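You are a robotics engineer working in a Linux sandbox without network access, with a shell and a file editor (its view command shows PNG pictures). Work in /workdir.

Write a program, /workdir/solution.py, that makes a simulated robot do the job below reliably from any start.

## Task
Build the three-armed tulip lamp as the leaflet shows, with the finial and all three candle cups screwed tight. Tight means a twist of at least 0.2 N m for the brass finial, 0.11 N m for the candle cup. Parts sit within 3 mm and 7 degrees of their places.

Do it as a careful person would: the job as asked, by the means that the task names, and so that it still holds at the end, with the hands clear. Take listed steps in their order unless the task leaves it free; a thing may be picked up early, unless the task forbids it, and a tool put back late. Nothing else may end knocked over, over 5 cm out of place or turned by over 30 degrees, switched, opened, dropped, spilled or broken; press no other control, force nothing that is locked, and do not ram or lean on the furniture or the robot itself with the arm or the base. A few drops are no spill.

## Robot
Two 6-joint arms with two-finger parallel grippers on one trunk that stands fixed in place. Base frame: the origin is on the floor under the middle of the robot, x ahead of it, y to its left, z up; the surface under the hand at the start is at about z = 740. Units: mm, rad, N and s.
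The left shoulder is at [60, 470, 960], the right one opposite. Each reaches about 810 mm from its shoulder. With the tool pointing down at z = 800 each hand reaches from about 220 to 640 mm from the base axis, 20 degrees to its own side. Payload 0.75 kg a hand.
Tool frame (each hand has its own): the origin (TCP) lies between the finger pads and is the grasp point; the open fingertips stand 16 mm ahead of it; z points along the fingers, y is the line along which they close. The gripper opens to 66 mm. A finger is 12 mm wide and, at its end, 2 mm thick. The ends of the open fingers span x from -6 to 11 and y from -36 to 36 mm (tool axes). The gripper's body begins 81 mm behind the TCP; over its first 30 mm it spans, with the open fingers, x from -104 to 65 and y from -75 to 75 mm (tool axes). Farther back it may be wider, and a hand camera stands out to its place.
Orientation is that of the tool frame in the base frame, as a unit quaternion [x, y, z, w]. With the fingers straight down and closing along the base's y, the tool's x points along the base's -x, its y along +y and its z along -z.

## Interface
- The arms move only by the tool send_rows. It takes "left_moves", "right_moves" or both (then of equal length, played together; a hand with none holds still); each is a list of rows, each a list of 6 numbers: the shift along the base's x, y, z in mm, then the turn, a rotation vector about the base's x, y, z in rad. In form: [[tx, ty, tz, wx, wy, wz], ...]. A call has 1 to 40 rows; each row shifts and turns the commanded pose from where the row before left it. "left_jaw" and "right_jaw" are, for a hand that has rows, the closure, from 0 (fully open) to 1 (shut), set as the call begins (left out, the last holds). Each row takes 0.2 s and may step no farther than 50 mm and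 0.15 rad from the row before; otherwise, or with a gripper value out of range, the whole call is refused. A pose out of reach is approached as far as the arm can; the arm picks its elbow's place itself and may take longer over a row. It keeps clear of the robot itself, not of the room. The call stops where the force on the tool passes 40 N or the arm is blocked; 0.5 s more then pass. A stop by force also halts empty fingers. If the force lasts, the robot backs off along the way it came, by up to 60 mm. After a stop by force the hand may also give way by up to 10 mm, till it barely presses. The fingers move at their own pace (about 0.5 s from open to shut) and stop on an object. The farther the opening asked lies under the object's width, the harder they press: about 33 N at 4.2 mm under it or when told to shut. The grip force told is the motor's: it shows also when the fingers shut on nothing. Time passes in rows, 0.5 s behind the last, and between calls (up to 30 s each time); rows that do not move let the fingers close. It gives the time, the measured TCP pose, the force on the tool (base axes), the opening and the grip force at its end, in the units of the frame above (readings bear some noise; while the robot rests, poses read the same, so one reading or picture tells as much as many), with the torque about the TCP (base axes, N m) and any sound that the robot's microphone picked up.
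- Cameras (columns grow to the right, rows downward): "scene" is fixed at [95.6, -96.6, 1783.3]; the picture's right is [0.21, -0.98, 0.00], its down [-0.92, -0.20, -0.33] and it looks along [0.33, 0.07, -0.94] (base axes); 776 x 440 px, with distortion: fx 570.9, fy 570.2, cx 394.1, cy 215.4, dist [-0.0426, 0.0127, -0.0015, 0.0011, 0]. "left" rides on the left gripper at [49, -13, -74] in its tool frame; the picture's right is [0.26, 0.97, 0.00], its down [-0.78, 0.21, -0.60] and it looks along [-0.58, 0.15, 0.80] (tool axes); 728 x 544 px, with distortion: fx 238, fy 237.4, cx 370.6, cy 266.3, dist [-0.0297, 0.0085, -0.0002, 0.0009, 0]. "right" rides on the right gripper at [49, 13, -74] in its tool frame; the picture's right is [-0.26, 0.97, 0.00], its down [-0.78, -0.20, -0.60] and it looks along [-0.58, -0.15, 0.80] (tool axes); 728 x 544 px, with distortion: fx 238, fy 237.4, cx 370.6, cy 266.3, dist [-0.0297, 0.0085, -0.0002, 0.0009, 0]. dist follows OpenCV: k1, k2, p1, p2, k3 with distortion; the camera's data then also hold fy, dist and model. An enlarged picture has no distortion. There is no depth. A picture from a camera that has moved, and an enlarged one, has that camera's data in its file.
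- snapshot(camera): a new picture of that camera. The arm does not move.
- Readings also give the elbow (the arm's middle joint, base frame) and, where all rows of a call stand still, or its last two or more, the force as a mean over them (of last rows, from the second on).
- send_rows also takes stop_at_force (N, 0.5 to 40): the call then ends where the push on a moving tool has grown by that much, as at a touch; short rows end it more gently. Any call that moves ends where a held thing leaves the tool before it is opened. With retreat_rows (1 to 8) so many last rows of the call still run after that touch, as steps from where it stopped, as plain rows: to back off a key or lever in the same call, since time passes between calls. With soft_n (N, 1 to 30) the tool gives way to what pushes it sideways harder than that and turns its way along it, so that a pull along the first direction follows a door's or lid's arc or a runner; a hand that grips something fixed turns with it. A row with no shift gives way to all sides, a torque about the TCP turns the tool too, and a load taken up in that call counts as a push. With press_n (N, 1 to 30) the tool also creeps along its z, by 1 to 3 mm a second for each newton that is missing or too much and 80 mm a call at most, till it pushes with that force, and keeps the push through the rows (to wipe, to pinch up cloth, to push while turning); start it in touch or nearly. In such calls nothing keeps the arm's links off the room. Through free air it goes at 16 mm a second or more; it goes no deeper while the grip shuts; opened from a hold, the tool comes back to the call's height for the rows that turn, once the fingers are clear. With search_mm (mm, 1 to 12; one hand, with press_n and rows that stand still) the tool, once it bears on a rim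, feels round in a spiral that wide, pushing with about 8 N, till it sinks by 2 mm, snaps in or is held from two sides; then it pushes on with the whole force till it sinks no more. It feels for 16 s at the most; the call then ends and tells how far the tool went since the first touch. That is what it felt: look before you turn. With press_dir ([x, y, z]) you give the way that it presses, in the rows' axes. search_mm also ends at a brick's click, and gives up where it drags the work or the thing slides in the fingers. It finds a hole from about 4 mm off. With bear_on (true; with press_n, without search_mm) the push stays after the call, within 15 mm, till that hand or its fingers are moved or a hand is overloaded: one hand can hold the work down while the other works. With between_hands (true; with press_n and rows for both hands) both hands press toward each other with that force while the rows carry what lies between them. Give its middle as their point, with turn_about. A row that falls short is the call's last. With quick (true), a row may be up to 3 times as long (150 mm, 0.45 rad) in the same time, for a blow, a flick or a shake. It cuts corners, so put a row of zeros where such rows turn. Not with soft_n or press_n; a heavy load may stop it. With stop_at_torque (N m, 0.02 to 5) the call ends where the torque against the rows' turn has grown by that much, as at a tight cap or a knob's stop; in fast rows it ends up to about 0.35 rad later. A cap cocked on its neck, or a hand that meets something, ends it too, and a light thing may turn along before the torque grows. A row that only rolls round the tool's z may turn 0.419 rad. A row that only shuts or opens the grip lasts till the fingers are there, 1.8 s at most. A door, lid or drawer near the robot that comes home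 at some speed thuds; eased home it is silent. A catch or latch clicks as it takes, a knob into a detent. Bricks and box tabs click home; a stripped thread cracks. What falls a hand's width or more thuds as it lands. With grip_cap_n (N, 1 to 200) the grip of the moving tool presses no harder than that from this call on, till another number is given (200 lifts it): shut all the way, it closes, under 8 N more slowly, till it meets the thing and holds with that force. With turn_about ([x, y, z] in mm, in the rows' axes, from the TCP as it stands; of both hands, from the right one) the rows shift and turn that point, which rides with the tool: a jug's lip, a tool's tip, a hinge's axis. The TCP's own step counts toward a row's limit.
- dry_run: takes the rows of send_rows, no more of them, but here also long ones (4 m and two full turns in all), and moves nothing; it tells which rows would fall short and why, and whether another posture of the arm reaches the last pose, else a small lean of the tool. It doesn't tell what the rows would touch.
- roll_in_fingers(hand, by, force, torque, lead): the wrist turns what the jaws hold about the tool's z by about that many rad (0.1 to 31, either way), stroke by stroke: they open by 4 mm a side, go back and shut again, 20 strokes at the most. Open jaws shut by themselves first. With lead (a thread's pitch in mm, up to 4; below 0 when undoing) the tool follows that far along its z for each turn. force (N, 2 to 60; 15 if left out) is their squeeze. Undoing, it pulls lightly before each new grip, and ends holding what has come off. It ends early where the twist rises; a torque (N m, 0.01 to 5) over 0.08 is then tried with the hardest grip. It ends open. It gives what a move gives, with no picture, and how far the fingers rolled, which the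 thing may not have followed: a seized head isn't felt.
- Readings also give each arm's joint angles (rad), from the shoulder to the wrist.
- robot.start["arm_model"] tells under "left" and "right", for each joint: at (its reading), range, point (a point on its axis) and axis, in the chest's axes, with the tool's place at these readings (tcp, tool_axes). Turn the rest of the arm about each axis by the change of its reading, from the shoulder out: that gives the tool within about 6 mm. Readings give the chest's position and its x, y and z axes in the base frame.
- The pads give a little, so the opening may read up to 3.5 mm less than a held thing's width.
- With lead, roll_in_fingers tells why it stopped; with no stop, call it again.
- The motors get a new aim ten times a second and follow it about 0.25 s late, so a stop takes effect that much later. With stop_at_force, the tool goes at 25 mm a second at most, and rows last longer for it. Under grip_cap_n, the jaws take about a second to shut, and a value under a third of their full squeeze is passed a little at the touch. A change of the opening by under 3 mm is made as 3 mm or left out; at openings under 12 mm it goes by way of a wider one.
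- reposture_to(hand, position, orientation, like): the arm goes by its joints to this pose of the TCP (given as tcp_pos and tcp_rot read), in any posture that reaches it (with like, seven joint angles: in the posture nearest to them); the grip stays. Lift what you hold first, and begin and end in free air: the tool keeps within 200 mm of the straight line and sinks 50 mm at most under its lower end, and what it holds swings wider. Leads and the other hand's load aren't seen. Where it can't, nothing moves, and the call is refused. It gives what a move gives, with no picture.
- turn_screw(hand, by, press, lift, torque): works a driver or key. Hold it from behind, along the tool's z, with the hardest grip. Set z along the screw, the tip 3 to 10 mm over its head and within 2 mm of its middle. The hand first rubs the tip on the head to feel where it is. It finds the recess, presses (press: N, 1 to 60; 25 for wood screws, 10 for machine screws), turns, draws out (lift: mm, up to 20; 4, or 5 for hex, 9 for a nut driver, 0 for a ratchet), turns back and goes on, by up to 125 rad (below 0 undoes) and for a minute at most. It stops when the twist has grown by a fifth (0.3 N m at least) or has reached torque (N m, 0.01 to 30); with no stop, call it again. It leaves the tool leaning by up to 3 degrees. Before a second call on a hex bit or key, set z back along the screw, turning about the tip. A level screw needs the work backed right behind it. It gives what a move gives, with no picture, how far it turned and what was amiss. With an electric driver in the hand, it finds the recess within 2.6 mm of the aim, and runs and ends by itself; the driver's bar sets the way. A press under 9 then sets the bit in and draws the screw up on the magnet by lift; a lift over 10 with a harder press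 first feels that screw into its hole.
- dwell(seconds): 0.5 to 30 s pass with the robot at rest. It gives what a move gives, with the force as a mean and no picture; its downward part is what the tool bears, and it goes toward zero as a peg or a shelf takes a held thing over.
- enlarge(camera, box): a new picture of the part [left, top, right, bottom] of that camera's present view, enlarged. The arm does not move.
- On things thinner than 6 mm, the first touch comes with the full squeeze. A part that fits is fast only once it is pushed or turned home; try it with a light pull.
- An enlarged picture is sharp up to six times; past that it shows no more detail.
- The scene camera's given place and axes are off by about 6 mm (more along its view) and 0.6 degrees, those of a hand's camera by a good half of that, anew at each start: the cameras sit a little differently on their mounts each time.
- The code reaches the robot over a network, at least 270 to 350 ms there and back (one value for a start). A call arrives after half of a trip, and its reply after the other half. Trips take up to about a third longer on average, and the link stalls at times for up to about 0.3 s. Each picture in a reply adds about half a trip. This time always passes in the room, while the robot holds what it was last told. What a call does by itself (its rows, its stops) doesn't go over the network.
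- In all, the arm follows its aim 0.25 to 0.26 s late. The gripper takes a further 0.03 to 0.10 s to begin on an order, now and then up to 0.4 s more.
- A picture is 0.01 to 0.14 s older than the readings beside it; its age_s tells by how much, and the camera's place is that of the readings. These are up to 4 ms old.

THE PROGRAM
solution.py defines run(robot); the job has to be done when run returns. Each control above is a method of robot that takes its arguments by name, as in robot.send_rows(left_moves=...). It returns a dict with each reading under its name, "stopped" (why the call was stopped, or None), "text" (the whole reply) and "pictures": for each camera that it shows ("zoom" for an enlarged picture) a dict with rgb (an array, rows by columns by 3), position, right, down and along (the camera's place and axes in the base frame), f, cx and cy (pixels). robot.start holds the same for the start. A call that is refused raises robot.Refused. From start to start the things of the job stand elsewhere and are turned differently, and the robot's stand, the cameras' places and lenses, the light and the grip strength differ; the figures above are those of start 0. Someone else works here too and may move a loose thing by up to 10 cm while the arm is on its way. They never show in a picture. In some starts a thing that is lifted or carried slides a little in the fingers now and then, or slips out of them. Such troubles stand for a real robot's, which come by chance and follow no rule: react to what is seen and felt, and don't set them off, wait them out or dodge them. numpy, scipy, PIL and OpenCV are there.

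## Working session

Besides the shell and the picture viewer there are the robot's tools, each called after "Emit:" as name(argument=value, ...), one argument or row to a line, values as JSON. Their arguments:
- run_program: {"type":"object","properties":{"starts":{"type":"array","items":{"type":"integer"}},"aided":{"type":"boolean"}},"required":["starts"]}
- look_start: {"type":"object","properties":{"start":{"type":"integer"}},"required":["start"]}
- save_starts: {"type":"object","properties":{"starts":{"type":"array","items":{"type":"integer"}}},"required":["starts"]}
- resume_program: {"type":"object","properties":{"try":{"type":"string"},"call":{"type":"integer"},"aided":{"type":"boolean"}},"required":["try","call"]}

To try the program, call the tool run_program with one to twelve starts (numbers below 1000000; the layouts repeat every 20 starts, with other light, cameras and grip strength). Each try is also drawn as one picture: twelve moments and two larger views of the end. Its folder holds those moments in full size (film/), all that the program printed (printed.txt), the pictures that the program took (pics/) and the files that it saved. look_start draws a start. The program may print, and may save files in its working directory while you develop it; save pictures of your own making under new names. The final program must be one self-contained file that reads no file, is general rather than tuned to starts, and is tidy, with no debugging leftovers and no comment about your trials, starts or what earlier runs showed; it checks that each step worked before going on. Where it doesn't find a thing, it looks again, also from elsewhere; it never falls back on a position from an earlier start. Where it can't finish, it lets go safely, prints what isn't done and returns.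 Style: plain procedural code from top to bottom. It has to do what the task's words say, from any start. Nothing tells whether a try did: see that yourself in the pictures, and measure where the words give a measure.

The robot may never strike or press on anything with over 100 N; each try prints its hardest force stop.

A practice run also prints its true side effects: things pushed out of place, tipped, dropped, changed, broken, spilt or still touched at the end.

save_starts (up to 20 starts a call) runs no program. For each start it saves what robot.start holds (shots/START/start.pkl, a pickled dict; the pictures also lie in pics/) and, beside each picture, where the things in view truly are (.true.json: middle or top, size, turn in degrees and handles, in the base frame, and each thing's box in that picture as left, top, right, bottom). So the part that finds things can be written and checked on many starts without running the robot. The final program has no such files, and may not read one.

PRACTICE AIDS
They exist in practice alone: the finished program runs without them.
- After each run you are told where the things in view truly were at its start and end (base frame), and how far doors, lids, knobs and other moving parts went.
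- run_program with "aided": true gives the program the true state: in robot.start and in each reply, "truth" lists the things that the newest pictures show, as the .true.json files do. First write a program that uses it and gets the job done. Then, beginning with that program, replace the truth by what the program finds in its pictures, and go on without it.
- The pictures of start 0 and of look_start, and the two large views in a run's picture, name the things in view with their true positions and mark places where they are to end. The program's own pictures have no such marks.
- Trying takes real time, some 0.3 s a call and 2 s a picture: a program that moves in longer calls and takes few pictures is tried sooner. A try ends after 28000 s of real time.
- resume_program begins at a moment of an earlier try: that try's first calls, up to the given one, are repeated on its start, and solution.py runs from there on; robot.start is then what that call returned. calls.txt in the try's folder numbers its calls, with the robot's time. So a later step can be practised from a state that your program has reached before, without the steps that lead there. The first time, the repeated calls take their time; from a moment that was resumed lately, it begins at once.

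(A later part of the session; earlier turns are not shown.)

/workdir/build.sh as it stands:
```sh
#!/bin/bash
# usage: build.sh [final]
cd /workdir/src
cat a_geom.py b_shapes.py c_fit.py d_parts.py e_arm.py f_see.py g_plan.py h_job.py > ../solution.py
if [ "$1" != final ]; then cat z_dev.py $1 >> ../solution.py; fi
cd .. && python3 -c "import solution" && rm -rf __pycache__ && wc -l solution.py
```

```bash
cd /workdir && ./build.sh && wc -l src/*.py && cat src/a_geom.py src/b_shapes.py
```

```text
1567 solution.py
   105 src/a_geom.py
   161 src/b_shapes.py
   101 src/base0.py
   181 src/c_fit.py
   157 src/c_fit_old.py
   101 src/d_parts.py
   203 src/e_arm.py
    22 src/exp1.py
    14 src/exp2.py
    25 src/exp3.py
    23 src/exp4.py
    68 src/exp5.py
    58 src/exp6.py
    12 src/exp7.py
   283 src/f_see.py
   169 src/g_plan.py
   271 src/h_job.py
    21 src/logwrap.py
    49 src/resume_state.py
    47 src/x1.py
    93 src/z_dev.py
  2164 total
import cv2
import numpy as np
from scipy import ndimage
from scipy.interpolate import CubicSpline
from scipy.spatial import ConvexHull
from scipy.spatial.transform import Rotation

UP = np.array([0.0, 0.0, 1.0])
TABLE = 740.0
TABLE_COLOUR = np.array([104.0, 130.0, 112.0])
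deg = np.radians


# ---------------------------------------------------------------- poses

def turn(v):
    """Rotation matrix of a rotation vector."""
    return cv2.Rodrigues(np.asarray(v, float))[0]


def rotvec(R):
    return Rotation.from_matrix(R[:3, :3]).as_rotvec()


def pose(p=(0, 0, 0), R=np.eye(3)):
    T = np.eye(4)
    T[:3, :3], T[:3, 3] = R, p
    return T


def upright(x, y, z, yaw=0.0):
    return pose((x, y, z), turn((0, 0, yaw)))


def inv(T):
    return pose(-T[:3, :3].T @ T[:3, 3], T[:3, :3].T)


def carry(T, X):
    return np.asarray(X, float) @ T[:3, :3].T + T[:3, 3]


def unit(v):
    return v / np.maximum(np.linalg.norm(v, axis=-1, keepdims=True), 1e-9)


def wrap(a, period=2 * np.pi):
    return (a + period / 2) % period - period / 2


def yaw_of(T):
    return np.arctan2(T[1, 0], T[0, 0])


def lean_of(T):
    return np.arccos(np.clip(T[2, 2], -1, 1))


def swing(a, b):
    """The shortest rotation that takes direction a to direction b."""
    axis = np.cross(a, b)
    return turn(unit(axis) * np.arctan2(np.linalg.norm(axis), a @ b))


def nudged(T, step):
    """T shifted by step[:3] and turned by step[3:], both in its own axes."""
    return T @ pose(step[:3], turn(step[3:]))


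def difference(A, B):
    """The step that nudges A into B."""
    D = inv(A) @ B
    return np.r_[D[:3, 3], rotvec(D)]



def both(R):
    """A rotation acting on steps (shift and turn)."""
    return np.kron(np.eye(2), R[:3, :3])


def lever(a, b):
    """Takes a small step of a rigid body, given at its point a, to its point b."""
    M = np.eye(6)
    M[:3, 3:] = np.cross(np.eye(3), b - a).T
    return M


def moved(T, step):
    """T shifted by step[:3] and turned by step[3:], both in the outer axes."""
    return pose(T[:3, 3] + step[:3], turn(step[3:]) @ T[:3, :3])


def step_between(A, B):
    """The step that moves A into B."""
    return np.r_[B[:3, 3] - A[:3, 3], rotvec(B[:3, :3] @ A[:3, :3].T)]


def raised(T, height):
    return pose(T[:3, 3] + height * UP, T[:3, :3])


def pointing_down(yaw, tilt=0.0):
    """The tool's axes with the camera looking toward the azimuth yaw and the fingers leaning that way by tilt."""
    return turn((0, 0, yaw)) @ turn((0, -tilt, 0)) @ np.diag([-1.0, 1.0, -1.0])

# ---------------------------------------------------------------- shapes
# A shape holds sharp edges (point, direction), pairs of neighbouring surface points
# with their normals (the outline passes between them) and solids that hide things.

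def shape(edges=(), skins=(), solids=()):
    pairs = []
    for X, N in skins:
        grid = np.concatenate([X, N], -1)
        pairs.append(np.concatenate([grid[1:], grid[:-1]], -1).reshape(-1, 12))
        pairs.append(np.concatenate([grid[:, 1:], grid[:, :-1]], -1).reshape(-1, 12))
    return dict(edges=np.vstack([np.zeros((0, 6)), *edges]),
                pairs=np.vstack([np.zeros((0, 12)), *pairs]), solids=list(solids))


def joined(*pieces):
    """One shape out of (shape, pose) pieces."""
    edges, pairs, solids = [], [], []
    for s, T in pieces:
        for rows, out in ((s['edges'], edges), (s['pairs'], pairs)):
            v = rows.reshape(-1, 2, 3) @ T[:3, :3].T
            v[:, 0] += T[:3, 3]
            out.append(v.reshape(rows.shape))
        solids += [(T @ S, lo, hi, depth) for S, lo, hi, depth in s['solids']]
    return dict(edges=np.vstack(edges), pairs=np.vstack(pairs), solids=solids)


def line(a, b, gap=1.2):
    a, b = np.array(a, float), np.array(b, float)
    n = max(1, int(np.linalg.norm(b - a) / gap))
    X = a + (b - a) * ((np.arange(n) + 0.5) / n)[:, None]
    return np.c_[X, np.tile(unit(b - a), (n, 1))]


def ring(r, z, gap=1.2):
    a = np.linspace(0, 2 * np.pi, int(np.clip(2 * np.pi * r / gap, 16, 160)), endpoint=False)
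    return np.c_[r * np.cos(a), r * np.sin(a), z + 0 * a, -np.sin(a), np.cos(a), 0 * a]


def depth_map(mask, corner, cell):
    """A function that tells how deep points (a, b) lie within a drawn figure."""
    depth = (ndimage.distance_transform_edt(mask) * cell - cell / 2).astype(np.float32)

    def depth_at(a, b):
        i = np.clip(np.rint((b - corner[1]) / cell).astype(int), 0, depth.shape[0] - 1)
        j = np.clip(np.rint((a - corner[0]) / cell).astype(int), 0, depth.shape[1] - 1)
        return depth[i, j]
    return depth_at


def lathe(profile, rings=(), gap=1.2):
    """A turned solid. The (r, z) profile runs counterclockwise; rings lists its crisp corners."""
    P = np.array(profile, float)
    along = np.diff(P, axis=0)
    normal = unit(np.c_[along[:, 1], -along[:, 0]])
    rows = []
    for i, n in enumerate(normal):
        count = max(1, int(np.linalg.norm(along[i]) / gap))
        rows += [np.r_[P[i] + along[i] * (k + 0.5) / count, n] for k in range(count)]
        if i + 1 < len(normal) and i + 1 not in rings and n[0] * normal[i + 1, 1] > n[1] * normal[i + 1, 0]:
            rows += [np.r_[P[i + 1], n], np.r_[P[i + 1], normal[i + 1]]]
        else:
            rows.append(np.full(4, np.nan))
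    r, z, nr, nz = np.array(rows).T[:, :, None]
    a = np.linspace(0, 2 * np.pi, 73)
    skin = (np.stack([r * np.cos(a), r * np.sin(a), z + 0 * a], -1),
            np.stack([nr * np.cos(a), nr * np.sin(a), nz + 0 * a], -1))
    cell, (r1, z1), z0 = 0.125, P.max(0), P[:, 1].min()
    corner = np.array([-2.0, z0 - 1])
    mask = np.zeros((int((z1 - z0 + 2) / cell), int((r1 + 3) / cell)), np.uint8)
    figure = np.where(P == [0, np.inf], -2, P)
    cv2.fillPoly(mask, [np.rint((figure - corner) / cell).astype(np.int32)], 1)
    depth_at = depth_map(mask, corner, cell)
    solid = (pose(), (-r1, -r1, z0), (r1, r1, z1), lambda X: depth_at(np.hypot(X[..., 0], X[..., 1]), X[..., 2]))
    return shape([ring(*P[i], gap) for i in rings], [skin], [solid])


def rectangle(lo, hi, z, inset=0.0):
    """The four sides of a level rectangle, short of its corners by inset."""
    (x0, y0), (x1, y1) = lo[:2], hi[:2]
    return [line((x0 + inset, y, z), (x1 - inset, y, z)) for y in (y0, y1)] + \
           [line((x, y0 + inset, z), (x, y1 - inset, z)) for x in (x0, x1)]


def block(lo, hi, radius):
    """A box with rounded edges."""
    lo, hi = np.array(lo, float), np.array(hi, float)
    middle, half = (lo + hi) / 2, (hi - lo) / 2 - radius
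    skins = []
    for i in range(3):
        j, k = (i + 1) % 3, (i + 2) % 3
        for a0 in np.arange(4) * np.pi / 2:
            a = a0 + np.linspace(0, np.pi / 2, 5)
            t = np.linspace(-half[i], half[i], max(2, int(2 * half[i] / 1.2)))
            X, N = np.zeros((2, len(t), 5, 3))
            N[..., j], N[..., k] = np.cos(a), np.sin(a)
            X[..., i] = t[:, None]
            X[..., j], X[..., k] = np.sign(np.cos(a[2])) * half[j], np.sign(np.sin(a[2])) * half[k]
            skins.append((middle + X + radius * N, N))

    def depth(X):
        return radius - np.linalg.norm(np.maximum(abs(X - middle) - half, 0), axis=-1)
    return shape(skins=skins, solids=[(pose(), lo, hi, depth)])


def tube(path, radius):
    """A round tube along a path of (x, z) points."""
    P = np.array(path, float)
    along = unit(np.gradient(P, axis=0))
    a = np.linspace(0, 2 * np.pi, 25)
    N = np.stack([-along[:, 1:] * np.cos(a), np.sin(a) + 0 * along[:, 1:], along[:, :1] * np.cos(a)], -1)
    X = np.c_[P[:, 0], 0 * P[:, 0], P[:, 1]][:, None] + radius * N
    cell, corner, far = 0.125, P.min(0) - radius - 1, P.max(0) + radius + 1
    mask = np.ones(((far - corner) / cell).astype(int)[::-1], np.uint8)
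    cv2.polylines(mask, [np.rint((P - corner) / cell).astype(np.int32)], False, 0)
    away = depth_map(mask, corner, cell)
    solid = (pose(), (corner[0], -radius, corner[1]), (far[0], radius, far[1]),
             lambda X: radius - np.hypot(away(X[..., 0], X[..., 2]), X[..., 1]))
    return shape(skins=[(X, N)], solids=[solid])


def hull(points):
    """A convex solid that only hides things."""
    points = np.array(points, float)
    planes = np.unique(ConvexHull(points).equations.round(5), axis=0)
    return shape(solids=[(pose(), points.min(0), points.max(0), lambda X: -(X @ planes[:, :3].T + planes[:, 3]).max(-1))])


def blocked(X, way, solids, start, end, sink):
    """Which of the lines from X along way, between start and end, sink that deep into a solid."""
    out = np.zeros(len(X), bool)
    for S, lo, hi, depth in solids:
        P, W = (X - S[:3, 3]) @ S[:3, :3], way @ S[:3, :3] + 1e-9
        t0, t1 = (np.array(lo) - P) / W, (np.array(hi) - P) / W
        near, far = np.maximum(np.minimum(t0, t1).max(1), start), np.minimum(np.maximum(t0, t1).min(1), end)
        test = np.flatnonzero((far > near) & ~out)
        if len(test):
            length = (far - near)[test, None]
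            t = near[test, None] + length * np.linspace(0, 1, int(np.clip(length.max(), 4, 70))) ** 1.4
            out[test] = depth(P[test, None] + t[..., None] * W[test, None]).max(1) > sink
    return out


def outline(model, eye, others=()):
    """The visible edge points of a shape, the direction across the edge at each,
    and whether the shape ends there in that direction."""
    A, B = model['pairs'][:, :6], model['pairs'][:, 6:]
    a, b = (np.einsum('ij,ij->i', P[:, 3:], eye - P[:, :3]) for P in (A, B))
    k = np.flatnonzero(a * b < 0)
    rim = A[k] + (B[k] - A[k]) * (a[k] / (a[k] - b[k]))[:, None]
    rim = rim[np.unique(np.rint(rim[:, :3] / 0.7), axis=0, return_index=True)[1]]
    edges = model['edges']
    across = np.cross(edges[:, 3:], unit(eye - edges[:, :3]))
    clear = np.linalg.norm(across, axis=1) > 0.25
    X = np.vstack([rim[:, :3], edges[clear, :3]])
    N = unit(np.vstack([rim[:, 3:], across[clear]]))
    way = unit(eye - X)
    seen = ~blocked(X, way, list(others) + model['solids'], 0.3, np.linalg.norm(eye - X, axis=1), 0.22)
    X, N, way = X[seen], N[seen], way[seen]
    ahead, behind = (blocked(X + side * N, way, model['solids'], -150, 4, 0) for side in (0.8, -0.8))
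    return X, np.where((ahead & ~behind)[:, None], -N, N), ahead != behind
```

```bash
cd /workdir && cat src/c_fit.py src/d_parts.py
```

```text
# ---------------------------------------------------------------- fitting shapes to pictures
# A view is an undistorted, colour-balanced picture with its lens. An item is (shape, material, pose).
# Poses in this section are in the camera's frame.

def chroma(image):
    image = image + 6
    return np.log(image[..., 0] / image[..., 1]), np.log(image[..., 2] / image[..., 1])


def colour_balance(rgb):
    """The gains that give the green table top its standard colour."""
    image = cv2.GaussianBlur(rgb.astype(np.float32), (0, 0), 1.0)
    red, blue = chroma(image)
    table = (red < -0.08) & (red > -0.45) & (blue < 0) & (blue > -0.35) & (image[..., 1] > 64)
    return TABLE_COLOUR / np.median(image[table], 0) if table.mean() > 0.02 else np.ones(3)


def view_of(picture, gains):
    rgb = picture['rgb']
    f, cx, cy = picture['f'], picture['cx'], picture['cy']
    if 'dist' in picture:
        lens = np.array([[f, 0, cx], [0, picture['fy'], cy], [0, 0, 1]])
        plain = np.array([[f, 0, cx], [0, f, cy], [0, 0, 1]])
        rgb = cv2.undistort(rgb, lens, np.array(picture['dist'], float), None, plain)
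    axes = Rotation.from_matrix(np.array([picture['right'], picture['down'], picture['along']]).T).as_matrix()
    return dict(image=cv2.GaussianBlur((rgb * gains).astype(np.float32), (0, 0), 0.8), f=f, centre=np.array([cx, cy]),
                size=np.array(rgb.shape[1::-1]), told=pose(picture['position'], axes))


def likeness(view, material):
    """How much each pixel looks like the material, from 0 to 1."""
    def above(x, width):
        return np.clip(0.5 + x / (2 * width), 0, 1)

    if material not in view:
        red, blue = chroma(view['image'])
        light = view['image'].max(-1)
        if material == 'brass':
            like = np.maximum(above(-blue - 0.42, 0.15) * above(-blue - 0.9 * red - 0.05, 0.12),
                              above(light - 235, 15) * above(red + 0.03, 0.03) * above(-blue - 0.06, 0.04))
        elif material == 'copper':
            like = above(red - 0.08, 0.1) * above(-blue - 0.15, 0.08) * above(blue + 1.2 * red + 0.5, 0.15)
        elif material == 'glass':
            like = above(red + 0.02, 0.1) * above(red - 0.2 + above(light - 50, 10) * above(150 - light, 30) * 0.25, 0.08)
        elif material == 'gilt':
            like = cv2.GaussianBlur(view['image'][..., 1] - 1.1 * view['image'][..., 2], (0, 0), 1.3) / 40
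        elif material == 'turquoise':
            like = above(-red - 0.42, 0.12) * above(blue + 0.14, 0.06)
        elif material == 'wax':
            like = above(red + 0.11, 0.05) * above(0.14 - red, 0.05) * above(blue + 0.3, 0.08) * above(light - 85, 20)
        else:
            like = above(red + 0.12, 0.05) * above(0.25 - abs(blue), 0.1) * above(85 - light, 15)
        view[material] = like.astype(np.float32)
    return view[material]


def project(view, X):
    return view['centre'] + view['f'] * X[..., :2] / np.maximum(X[..., 2:], 1e-3)


def ray(view, uv):
    uv = np.asarray(uv, float)
    return np.concatenate([(uv - view['centre']) / view['f'], np.ones(uv.shape[:-1] + (1,))], -1)


def in_picture(view, uv, margin=4):
    return ((uv > margin) & (uv < view['size'] - 1 - margin)).all(-1)


def sample(image, at):
    at = at.astype(np.float32)
    return cv2.remap(image, at[..., 0], at[..., 1], cv2.INTER_LINEAR, borderMode=cv2.BORDER_REPLICATE)


def solids_of(items, T=np.eye(4)):
    return [(T @ at @ S, *rest) for model, _, at in items for S, *rest in model['solids']]


def drawn(view, items, T, others=()):
    """The outline of items that stand in the frame T: for each item its material and its points,
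    the directions across them and where it ends. Others are items that may hide them."""
    out = []
    for model, material, at in items:
        back = inv(T @ at)
        X, N, outer = outline(model, back[:3, 3], solids_of(others, back))
        X, N = carry(at, X), N @ at[:3, :3].T
        keep = in_picture(view, project(view, carry(T, X)))
        if keep.any():
            out.append((material, X[keep], N[keep], outer[keep] | (material == 'gilt')))
    return out


def edges_across(view, material, uv, across, outer, reach):
    """The edges (for gilt, the thin lines) on a short line across each pixel:
    their offsets and how well they suit (0 to 1)."""
    k = np.arange(-reach - 3, reach + 4)
    lines = [uv[:, None] + side * across[:, None, ::-1] * [1, -1] + k[:, None] * across[:, None] for side in (-2, 0, 2)]
    colour = sum(sample(view['image'], at) for at in lines) / 3
    like = sum(sample(likeness(view, material), at) for at in lines) / 3
    height = like[:, 2:-2] if material == 'gilt' else np.linalg.norm(colour[:, 3:-1] - colour[:, 1:-3], axis=-1) / 2
    left, mid, right = height[:, :-2], height[:, 1:-1], height[:, 2:]
    peak = (mid > left) & (mid >= right)
    offset = k[3:-3] + np.where(peak, (right - left) / np.maximum(2 * (2 * mid - left - right), 1e-6), 0)
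    if material == 'gilt':
        contrast, suit = np.maximum(mid - (like[:, :-6] + like[:, 6:]) / 2 - 0.015, 0) / 0.04, 1.0
    else:
        contrast = np.maximum(mid - 0.7, 0) / (1.0 + 0.025 * colour[:, 3:-3].mean(-1))
        inside, outside = np.maximum(like[:, :-6], like[:, 1:-5]), like[:, 6:]
        suit = np.where(outer[:, None], (0.05 + 0.95 * inside) * (1 - 0.65 * outside), 0.35 * (inside + outside))
    return offset, peak * suit * contrast ** 2 / (1 + contrast ** 2)


def slide(view, items, T, others, reach, count=1):
    """The poses, shifted across the view by up to reach pixels, at which the outline encloses
    its colour best, each after its score (1 at the most)."""
    reach, points = int(reach), []
    score = np.zeros((2 * reach + 1, 2 * reach + 1), np.float32)
    for material, X, N, outer in drawn(view, items[:1], T, others):
        C, across = carry(T, X[outer]), unit((N[outer] @ T[:3, :3].T)[:, :2])
        like = np.pad(cv2.GaussianBlur(likeness(view, material), (0, 0), 1.5), reach + 4, mode='edge')
        for side, weight in ((-3, 1.0), (3, -0.6)):
            for u, v in np.rint(project(view, C) + side * across).astype(int) + 4:
                score += weight * like[v:v + 2 * reach + 1, u:u + 2 * reach + 1]
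        points += list(C)
    if len(points) < 10:
        return []
    peaks = np.argwhere((score == ndimage.maximum_filter(score, 11)) & (score > 0.15 * len(points)))
    peaks = peaks[np.argsort(-score[tuple(peaks.T)])[:count]]
    middle = np.mean(points, 0)
    at = project(view, middle)
    return [(score[tuple(p)] / len(points), pose((ray(view, at + p[::-1] - reach) - ray(view, at)) * middle[2]) @ T)
            for p in peaks]


def refine(view, items, T, others, expected, doubt, blur):
    """Draws the outline of items onto the edges in the view by moving their frame T, which is held
    to the expected pose by the covariance doubt (mm and rad in its own axes). Gives the pose, the
    share of the outline that lies on edges, and what the picture alone tells about the pose."""
    hold = np.linalg.inv(doubt)
    result = dict(pose=T, share=0.0, count=0, information=np.zeros((6, 6)))
    finest = max(1.0, 0.2 * view['f'] / max(np.linalg.norm(T[:3, 3]), 60))
    for sigma in np.maximum(blur, 0.9 * finest):
        rows = []
        for material, X, N, outer in drawn(view, items, T, others):
            C, across = carry(T, X), unit((N @ T[:3, :3].T)[:, :2])
            g = (np.c_[across, -(across * C[:, :2]).sum(1) / C[:, 2]] * view['f'] / C[:, 2:]) @ T[:3, :3]
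            rows.append((np.c_[g, np.cross(X, g)], outer,
                         *edges_across(view, material, project(view, C), across, outer, int(2.5 * sigma + 1))))
        if not rows:
            break
        J, outer, offset, strength = (np.concatenate(v) for v in zip(*rows))
        trust = np.where(outer, 1.0, np.clip(2.0 / sigma, 0, 1) ** 2) / (2.0 * sigma) ** 2
        step, off = np.zeros(6), difference(expected, T)
        for _ in range(4):
            miss = offset - (J @ step)[:, None]
            w = strength * np.exp(-0.5 * (miss / sigma) ** 2)
            total = w.sum(1)
            weighted = J.T * (trust * total / (total + 0.2))
            step = np.linalg.solve(weighted @ J + hold, weighted @ ((w * offset).sum(1) / (total + 1e-9)) - hold @ off)
        T = nudged(T, step)
        met = (strength * np.exp(-0.5 * (miss / (1.2 * finest)) ** 2)).max(1)
        result = dict(pose=T, share=met.sum() / np.where(outer, 1, 0.7).sum(), count=len(J), information=weighted @ J)
    return result


def best_fit(view, items, middle, expected, doubt, others):
    """Fits items near their expected pose, searching as widely as the doubt about it calls for."""
    at = carry(expected, middle)
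    G = (expected[:3, :3] @ lever(np.zeros(3), middle)[:3])[:2] * view['f'] / max(at[2], 30)
    pixels = np.sqrt(np.linalg.eigvalsh(G @ doubt @ G.T)[-1])
    starts = [(expected, np.clip(1.5 * pixels, 2.5, 9))]
    if pixels > 4:
        starts += [(T, 5) for _, T in slide(view, items, expected, others, min(3 * pixels, 150), 2)]
    results = [refine(view, items, T, others, expected, doubt, np.r_[np.geomspace(blur, 0.9, int(3 + blur / 2)), 0.9])
               for T, blur in starts]
    for result in results:
        result['step'] = difference(expected, result['pose'])
        result['surprise'] = np.sqrt(result['step'] @ np.linalg.solve(doubt, result['step']))
    return max(results, key=lambda result: result['share'] - 0.015 * result['surprise'])


# ---------------------------------------------------------------- the lamp's parts and the gripper

def corners(lo, hi):
    return np.array([(x, y, z) for x in (lo[0], hi[0]) for y in (lo[1], hi[1]) for z in (lo[2], hi[2])], float)


def foot_shape():
    body = lathe([(0, 0), (68, 0), (68, 4), (66, 7), (48, 12.6), (15, 25.5), (9.2, 36), (15, 45.5), (9, 53.7), (14, 58.5),
                  (14, 60), (4, 60), (4, 119), (3.88, 119.5), (3.88, 130), (3.05, 130.5), (3.05, 132), (0, 132)],
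                 rings=(1, 10, 16), gap=1.5)
    return joined((body, pose()), (shape([ring(65, 7.2, 2), ring(66.3, 7.2, 2)]), pose()))


def bead_shape():
    half = [(4.5, 1.5), (6, 0), (12, 0), (14.5, 3), (17, 6), (18.4, 9), (18.95, 12)]
    return lathe(half + [(19, 14)] + [(r, 28 - z) for r, z in half[::-1]] + half[:1], rings=(0, 1, 2, 12, 13, 14))


def hub_shape():
    lo, hi = (13.7, -6.75, 0), (34.4, 6.75, 20)
    socket = joined((block(lo, hi, 0.45), pose()), (hull(corners((9, -5, 0), (13.7, 5, 19.5))), pose()),
                    (shape(rectangle((16.7, -3.3), (31.4, 3.3), 20, 0.8) + rectangle(lo, hi, 19.7, 1.2)), pose()))
    body = lathe([(4.4, 0), (11, 0), (11, 32), (4.4, 32), (4.4, 0)], rings=(1, 2, 3))
    return joined((body, pose()), *[(socket, upright(0, 0, 0, deg(a))) for a in (0, 120, 240)])


def arm_shape():
    """The origin lies where the tenon meets the head; x points to the stud."""
    knots = np.array([(0.1, 10.7), (1.8, 14), (6.5, 22.5), (13, 25.3), (24.8, 21.4), (30.2, 10), (33, -1), (38.4, -9.8),
                      (51, -13), (67.7, -9.7), (70.9, 1), (70.8, 13)])
    length = np.r_[0, np.cumsum(np.linalg.norm(np.diff(knots, axis=0), axis=1))]
    curve = tube(CubicSpline(length, knots)(np.arange(0, length[-1], 1.2)), 4.7)
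    collar = lathe([(0, 14.2), (6, 14.2), (9, 17), (9, 21), (2.9, 21), (2.9, 31.8), (1.95, 33), (0, 33)], rings=(2, 3, 6))
    return joined((block((-6.2, -2, -19), (6.2, 2, 0), 1.2), pose()), (block((-9.8, -5.4, 0), (9.8, 5.4, 11.7), 2.6), pose()),
                  (curve, pose()), (collar, pose((71, 0, 0))))


def shade_pieces():
    wall = [(0, 0), (17.5, 0), (17.5, 20), (19.8, 27), (24.3, 35), (27.4, 43), (27.5, 52), (25.8, 62), (24.8, 72), (25, 82), (26.6, 91)]
    glass = dict(lathe(wall, rings=(1,), gap=1.6), solids=lathe(wall + [(29.5, 99), (0, 99)])['solids'])
    return [(glass, 'glass'), (shape([ring(28.7, 99.2), ring(27.75, 49.6, 3), ring(27.35, 55.5, 3)]), 'gilt')]


def part(pieces, count, side, grip, pad, width, squeeze, entry, tilts, period=0.0):
    """grip is the point of the part that is held, pad the point of the tool that holds it,
    entry the height over its seat at which the part first meets the lamp,
    period the angle after which it looks the same (0 for a round part)."""
    cloud = np.vstack([np.vstack([s['pairs'][:, :3], s['edges'][:, :3]]) for s, _ in pieces])
    cloud = cloud[np.isfinite(cloud).all(1)]
    cloud = cloud[np.unique(np.rint(cloud / 4), axis=0, return_index=True)[1]]
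    middle = (cloud.min(0) + cloud.max(0)) / 2 * ((1, 0, 1) if period > np.pi else (0, 0, 1))
    return dict(items=[(s, material, pose()) for s, material in pieces], material=pieces[0][1], cloud=cloud, middle=middle,
                radius=np.linalg.norm((cloud - middle)[:, :2], axis=1).max(), count=count, side=side, grip=np.array(grip, float),
                pad=np.array(pad, float), width=width, squeeze=squeeze, entry=entry, tilts=deg(tilts), period=period)


LEANS = (0, 10, -10, 20, -20, 30, 40)
PARTS = {
    'foot': part([(foot_shape(), 'brass')], 1, 'right', (0, 0, 74), (3, 0, 8), 8, 200, 0, LEANS),
    'bead': part([(bead_shape(), 'turquoise')], 1, 'right', (0, 0, 14), (3, 0, 8), 38, 25, 72, LEANS),
    'hub': part([(hub_shape(), 'brass')], 1, 'right', (0, 0, 28), (3, 0, 11), 22, 200, 44, (0, 10, -10), deg(120)),
    'finial': part([(lathe([(0, 0), (9, 0), (9, 13), (6, 17), (12.2, 22.3), (12.2, 33.5), (2.05, 48), (0, 48)],
                           rings=(1, 2, 6)), 'brass')], 1, 'right', (0, 0, 28), (0, 0, 6), 24.4, 25, 12, (0,)),
    'arm': part([(arm_shape(), 'brass')], 3, 'left', (28, 0, 14), (3, 0, 6), 9.4, 200, 19, LEANS, deg(360)),
    'pan': part([(lathe([(3.4, 0), (16, 0), (27, 4), (27, 12), (24, 12), (24, 5.6), (13, 3), (3.4, 3), (3.4, 0)],
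                        rings=(1, 2, 3, 4, 5, 7)), 'copper')], 3, 'left', (0, 0, 8.5), (3.5, 0, 11), 54, 20, 12, LEANS),
    'cup': part([(lathe([(0, 0), (11, 0), (8.5, 9), (19, 13), (19, 16), (14, 16), (14, 36), (13, 38), (11.9, 38), (10.7, 37),
                         (10.7, 16), (0, 16)], rings=(1, 3, 4, 5, 7, 8)), 'brass')], 3, 'right', (0, 0, 28), (0, 0, 7), 28, 25, 9, (0,)),
    'candle': part([(lathe([(0, 0), (8.5, 0), (10, 2), (10, 67.8), (8, 70), (0, 70)], rings=(3, 4)), 'wax')],
                   3, 'left', (0, 0, 54), (3, 0, 5), 20, 15, 22, LEANS),
    'shade': part(shade_pieces(), 3, 'right', (0, 0, 99), (3, 0, 4), 59, 15, 77, LEANS),
}
# The wooden racks, in the frame of a part that stands in them, and that frame's height.
RACKS = {'arm': (776.0, [corners((-11, -8, -26), (11, 8, -0.5)), corners((-15, -28, -36), (15, 28, -26))]),
         'candle': (745.0, [corners((-17, -17, -5), (17, 17, 17))])}
GRIPPER_BODY = [corners((-35, -75, -130), (35, 75, -81)), corners((-104, -32, -140), (65, 32, -81)),
                corners((35, -28, -95), (66, 28, -66)), corners((-40, -40, -230), (40, 40, -130))]


def finger_corners(width):
    """For each finger the corners of its tip, its waist and its root."""
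    tip = [(-1.4, -0.1, 16), (8.85, -0.1, 16), (8.85, 0.8, 16), (-1.4, 0.8, 16)]
    waist = [(-15.5, 3.67, -25), (17, 3.67, -25), (17, 18.5, -25), (-15.5, 18.5, -25)]
    root = [(x, y, z) for x, z in ((-23, -52), (26, -52), (-16, -72), (20, -72)) for y in (6, 28)]
    return [[(np.array(P) + (0, width / 2, 0)) * (1, side, 1) for P in (tip, waist, root)] for side in (1, -1)]


def finger_items(width, T=np.eye(4)):
    items = []
    for tip, waist, root in finger_corners(width):
        edges = [line(tip[0], waist[0]), line(tip[2], waist[2]), line(tip[0], tip[1], 0.5)]
        items.append((shape(edges, solids=hull(np.r_[tip, waist])['solids'] + hull(np.r_[waist, root])['solids']), 'black', T))
    return items


def gripper_hulls(width):
    """The convex pieces of the gripper: corners and face planes."""
    pieces = GRIPPER_BODY + [P for tip, waist, root in finger_corners(width) for P in (np.r_[tip, waist], np.r_[waist, root])]
    return [(P, np.unique(ConvexHull(P).equations.round(4), axis=0)) for P in pieces]
```

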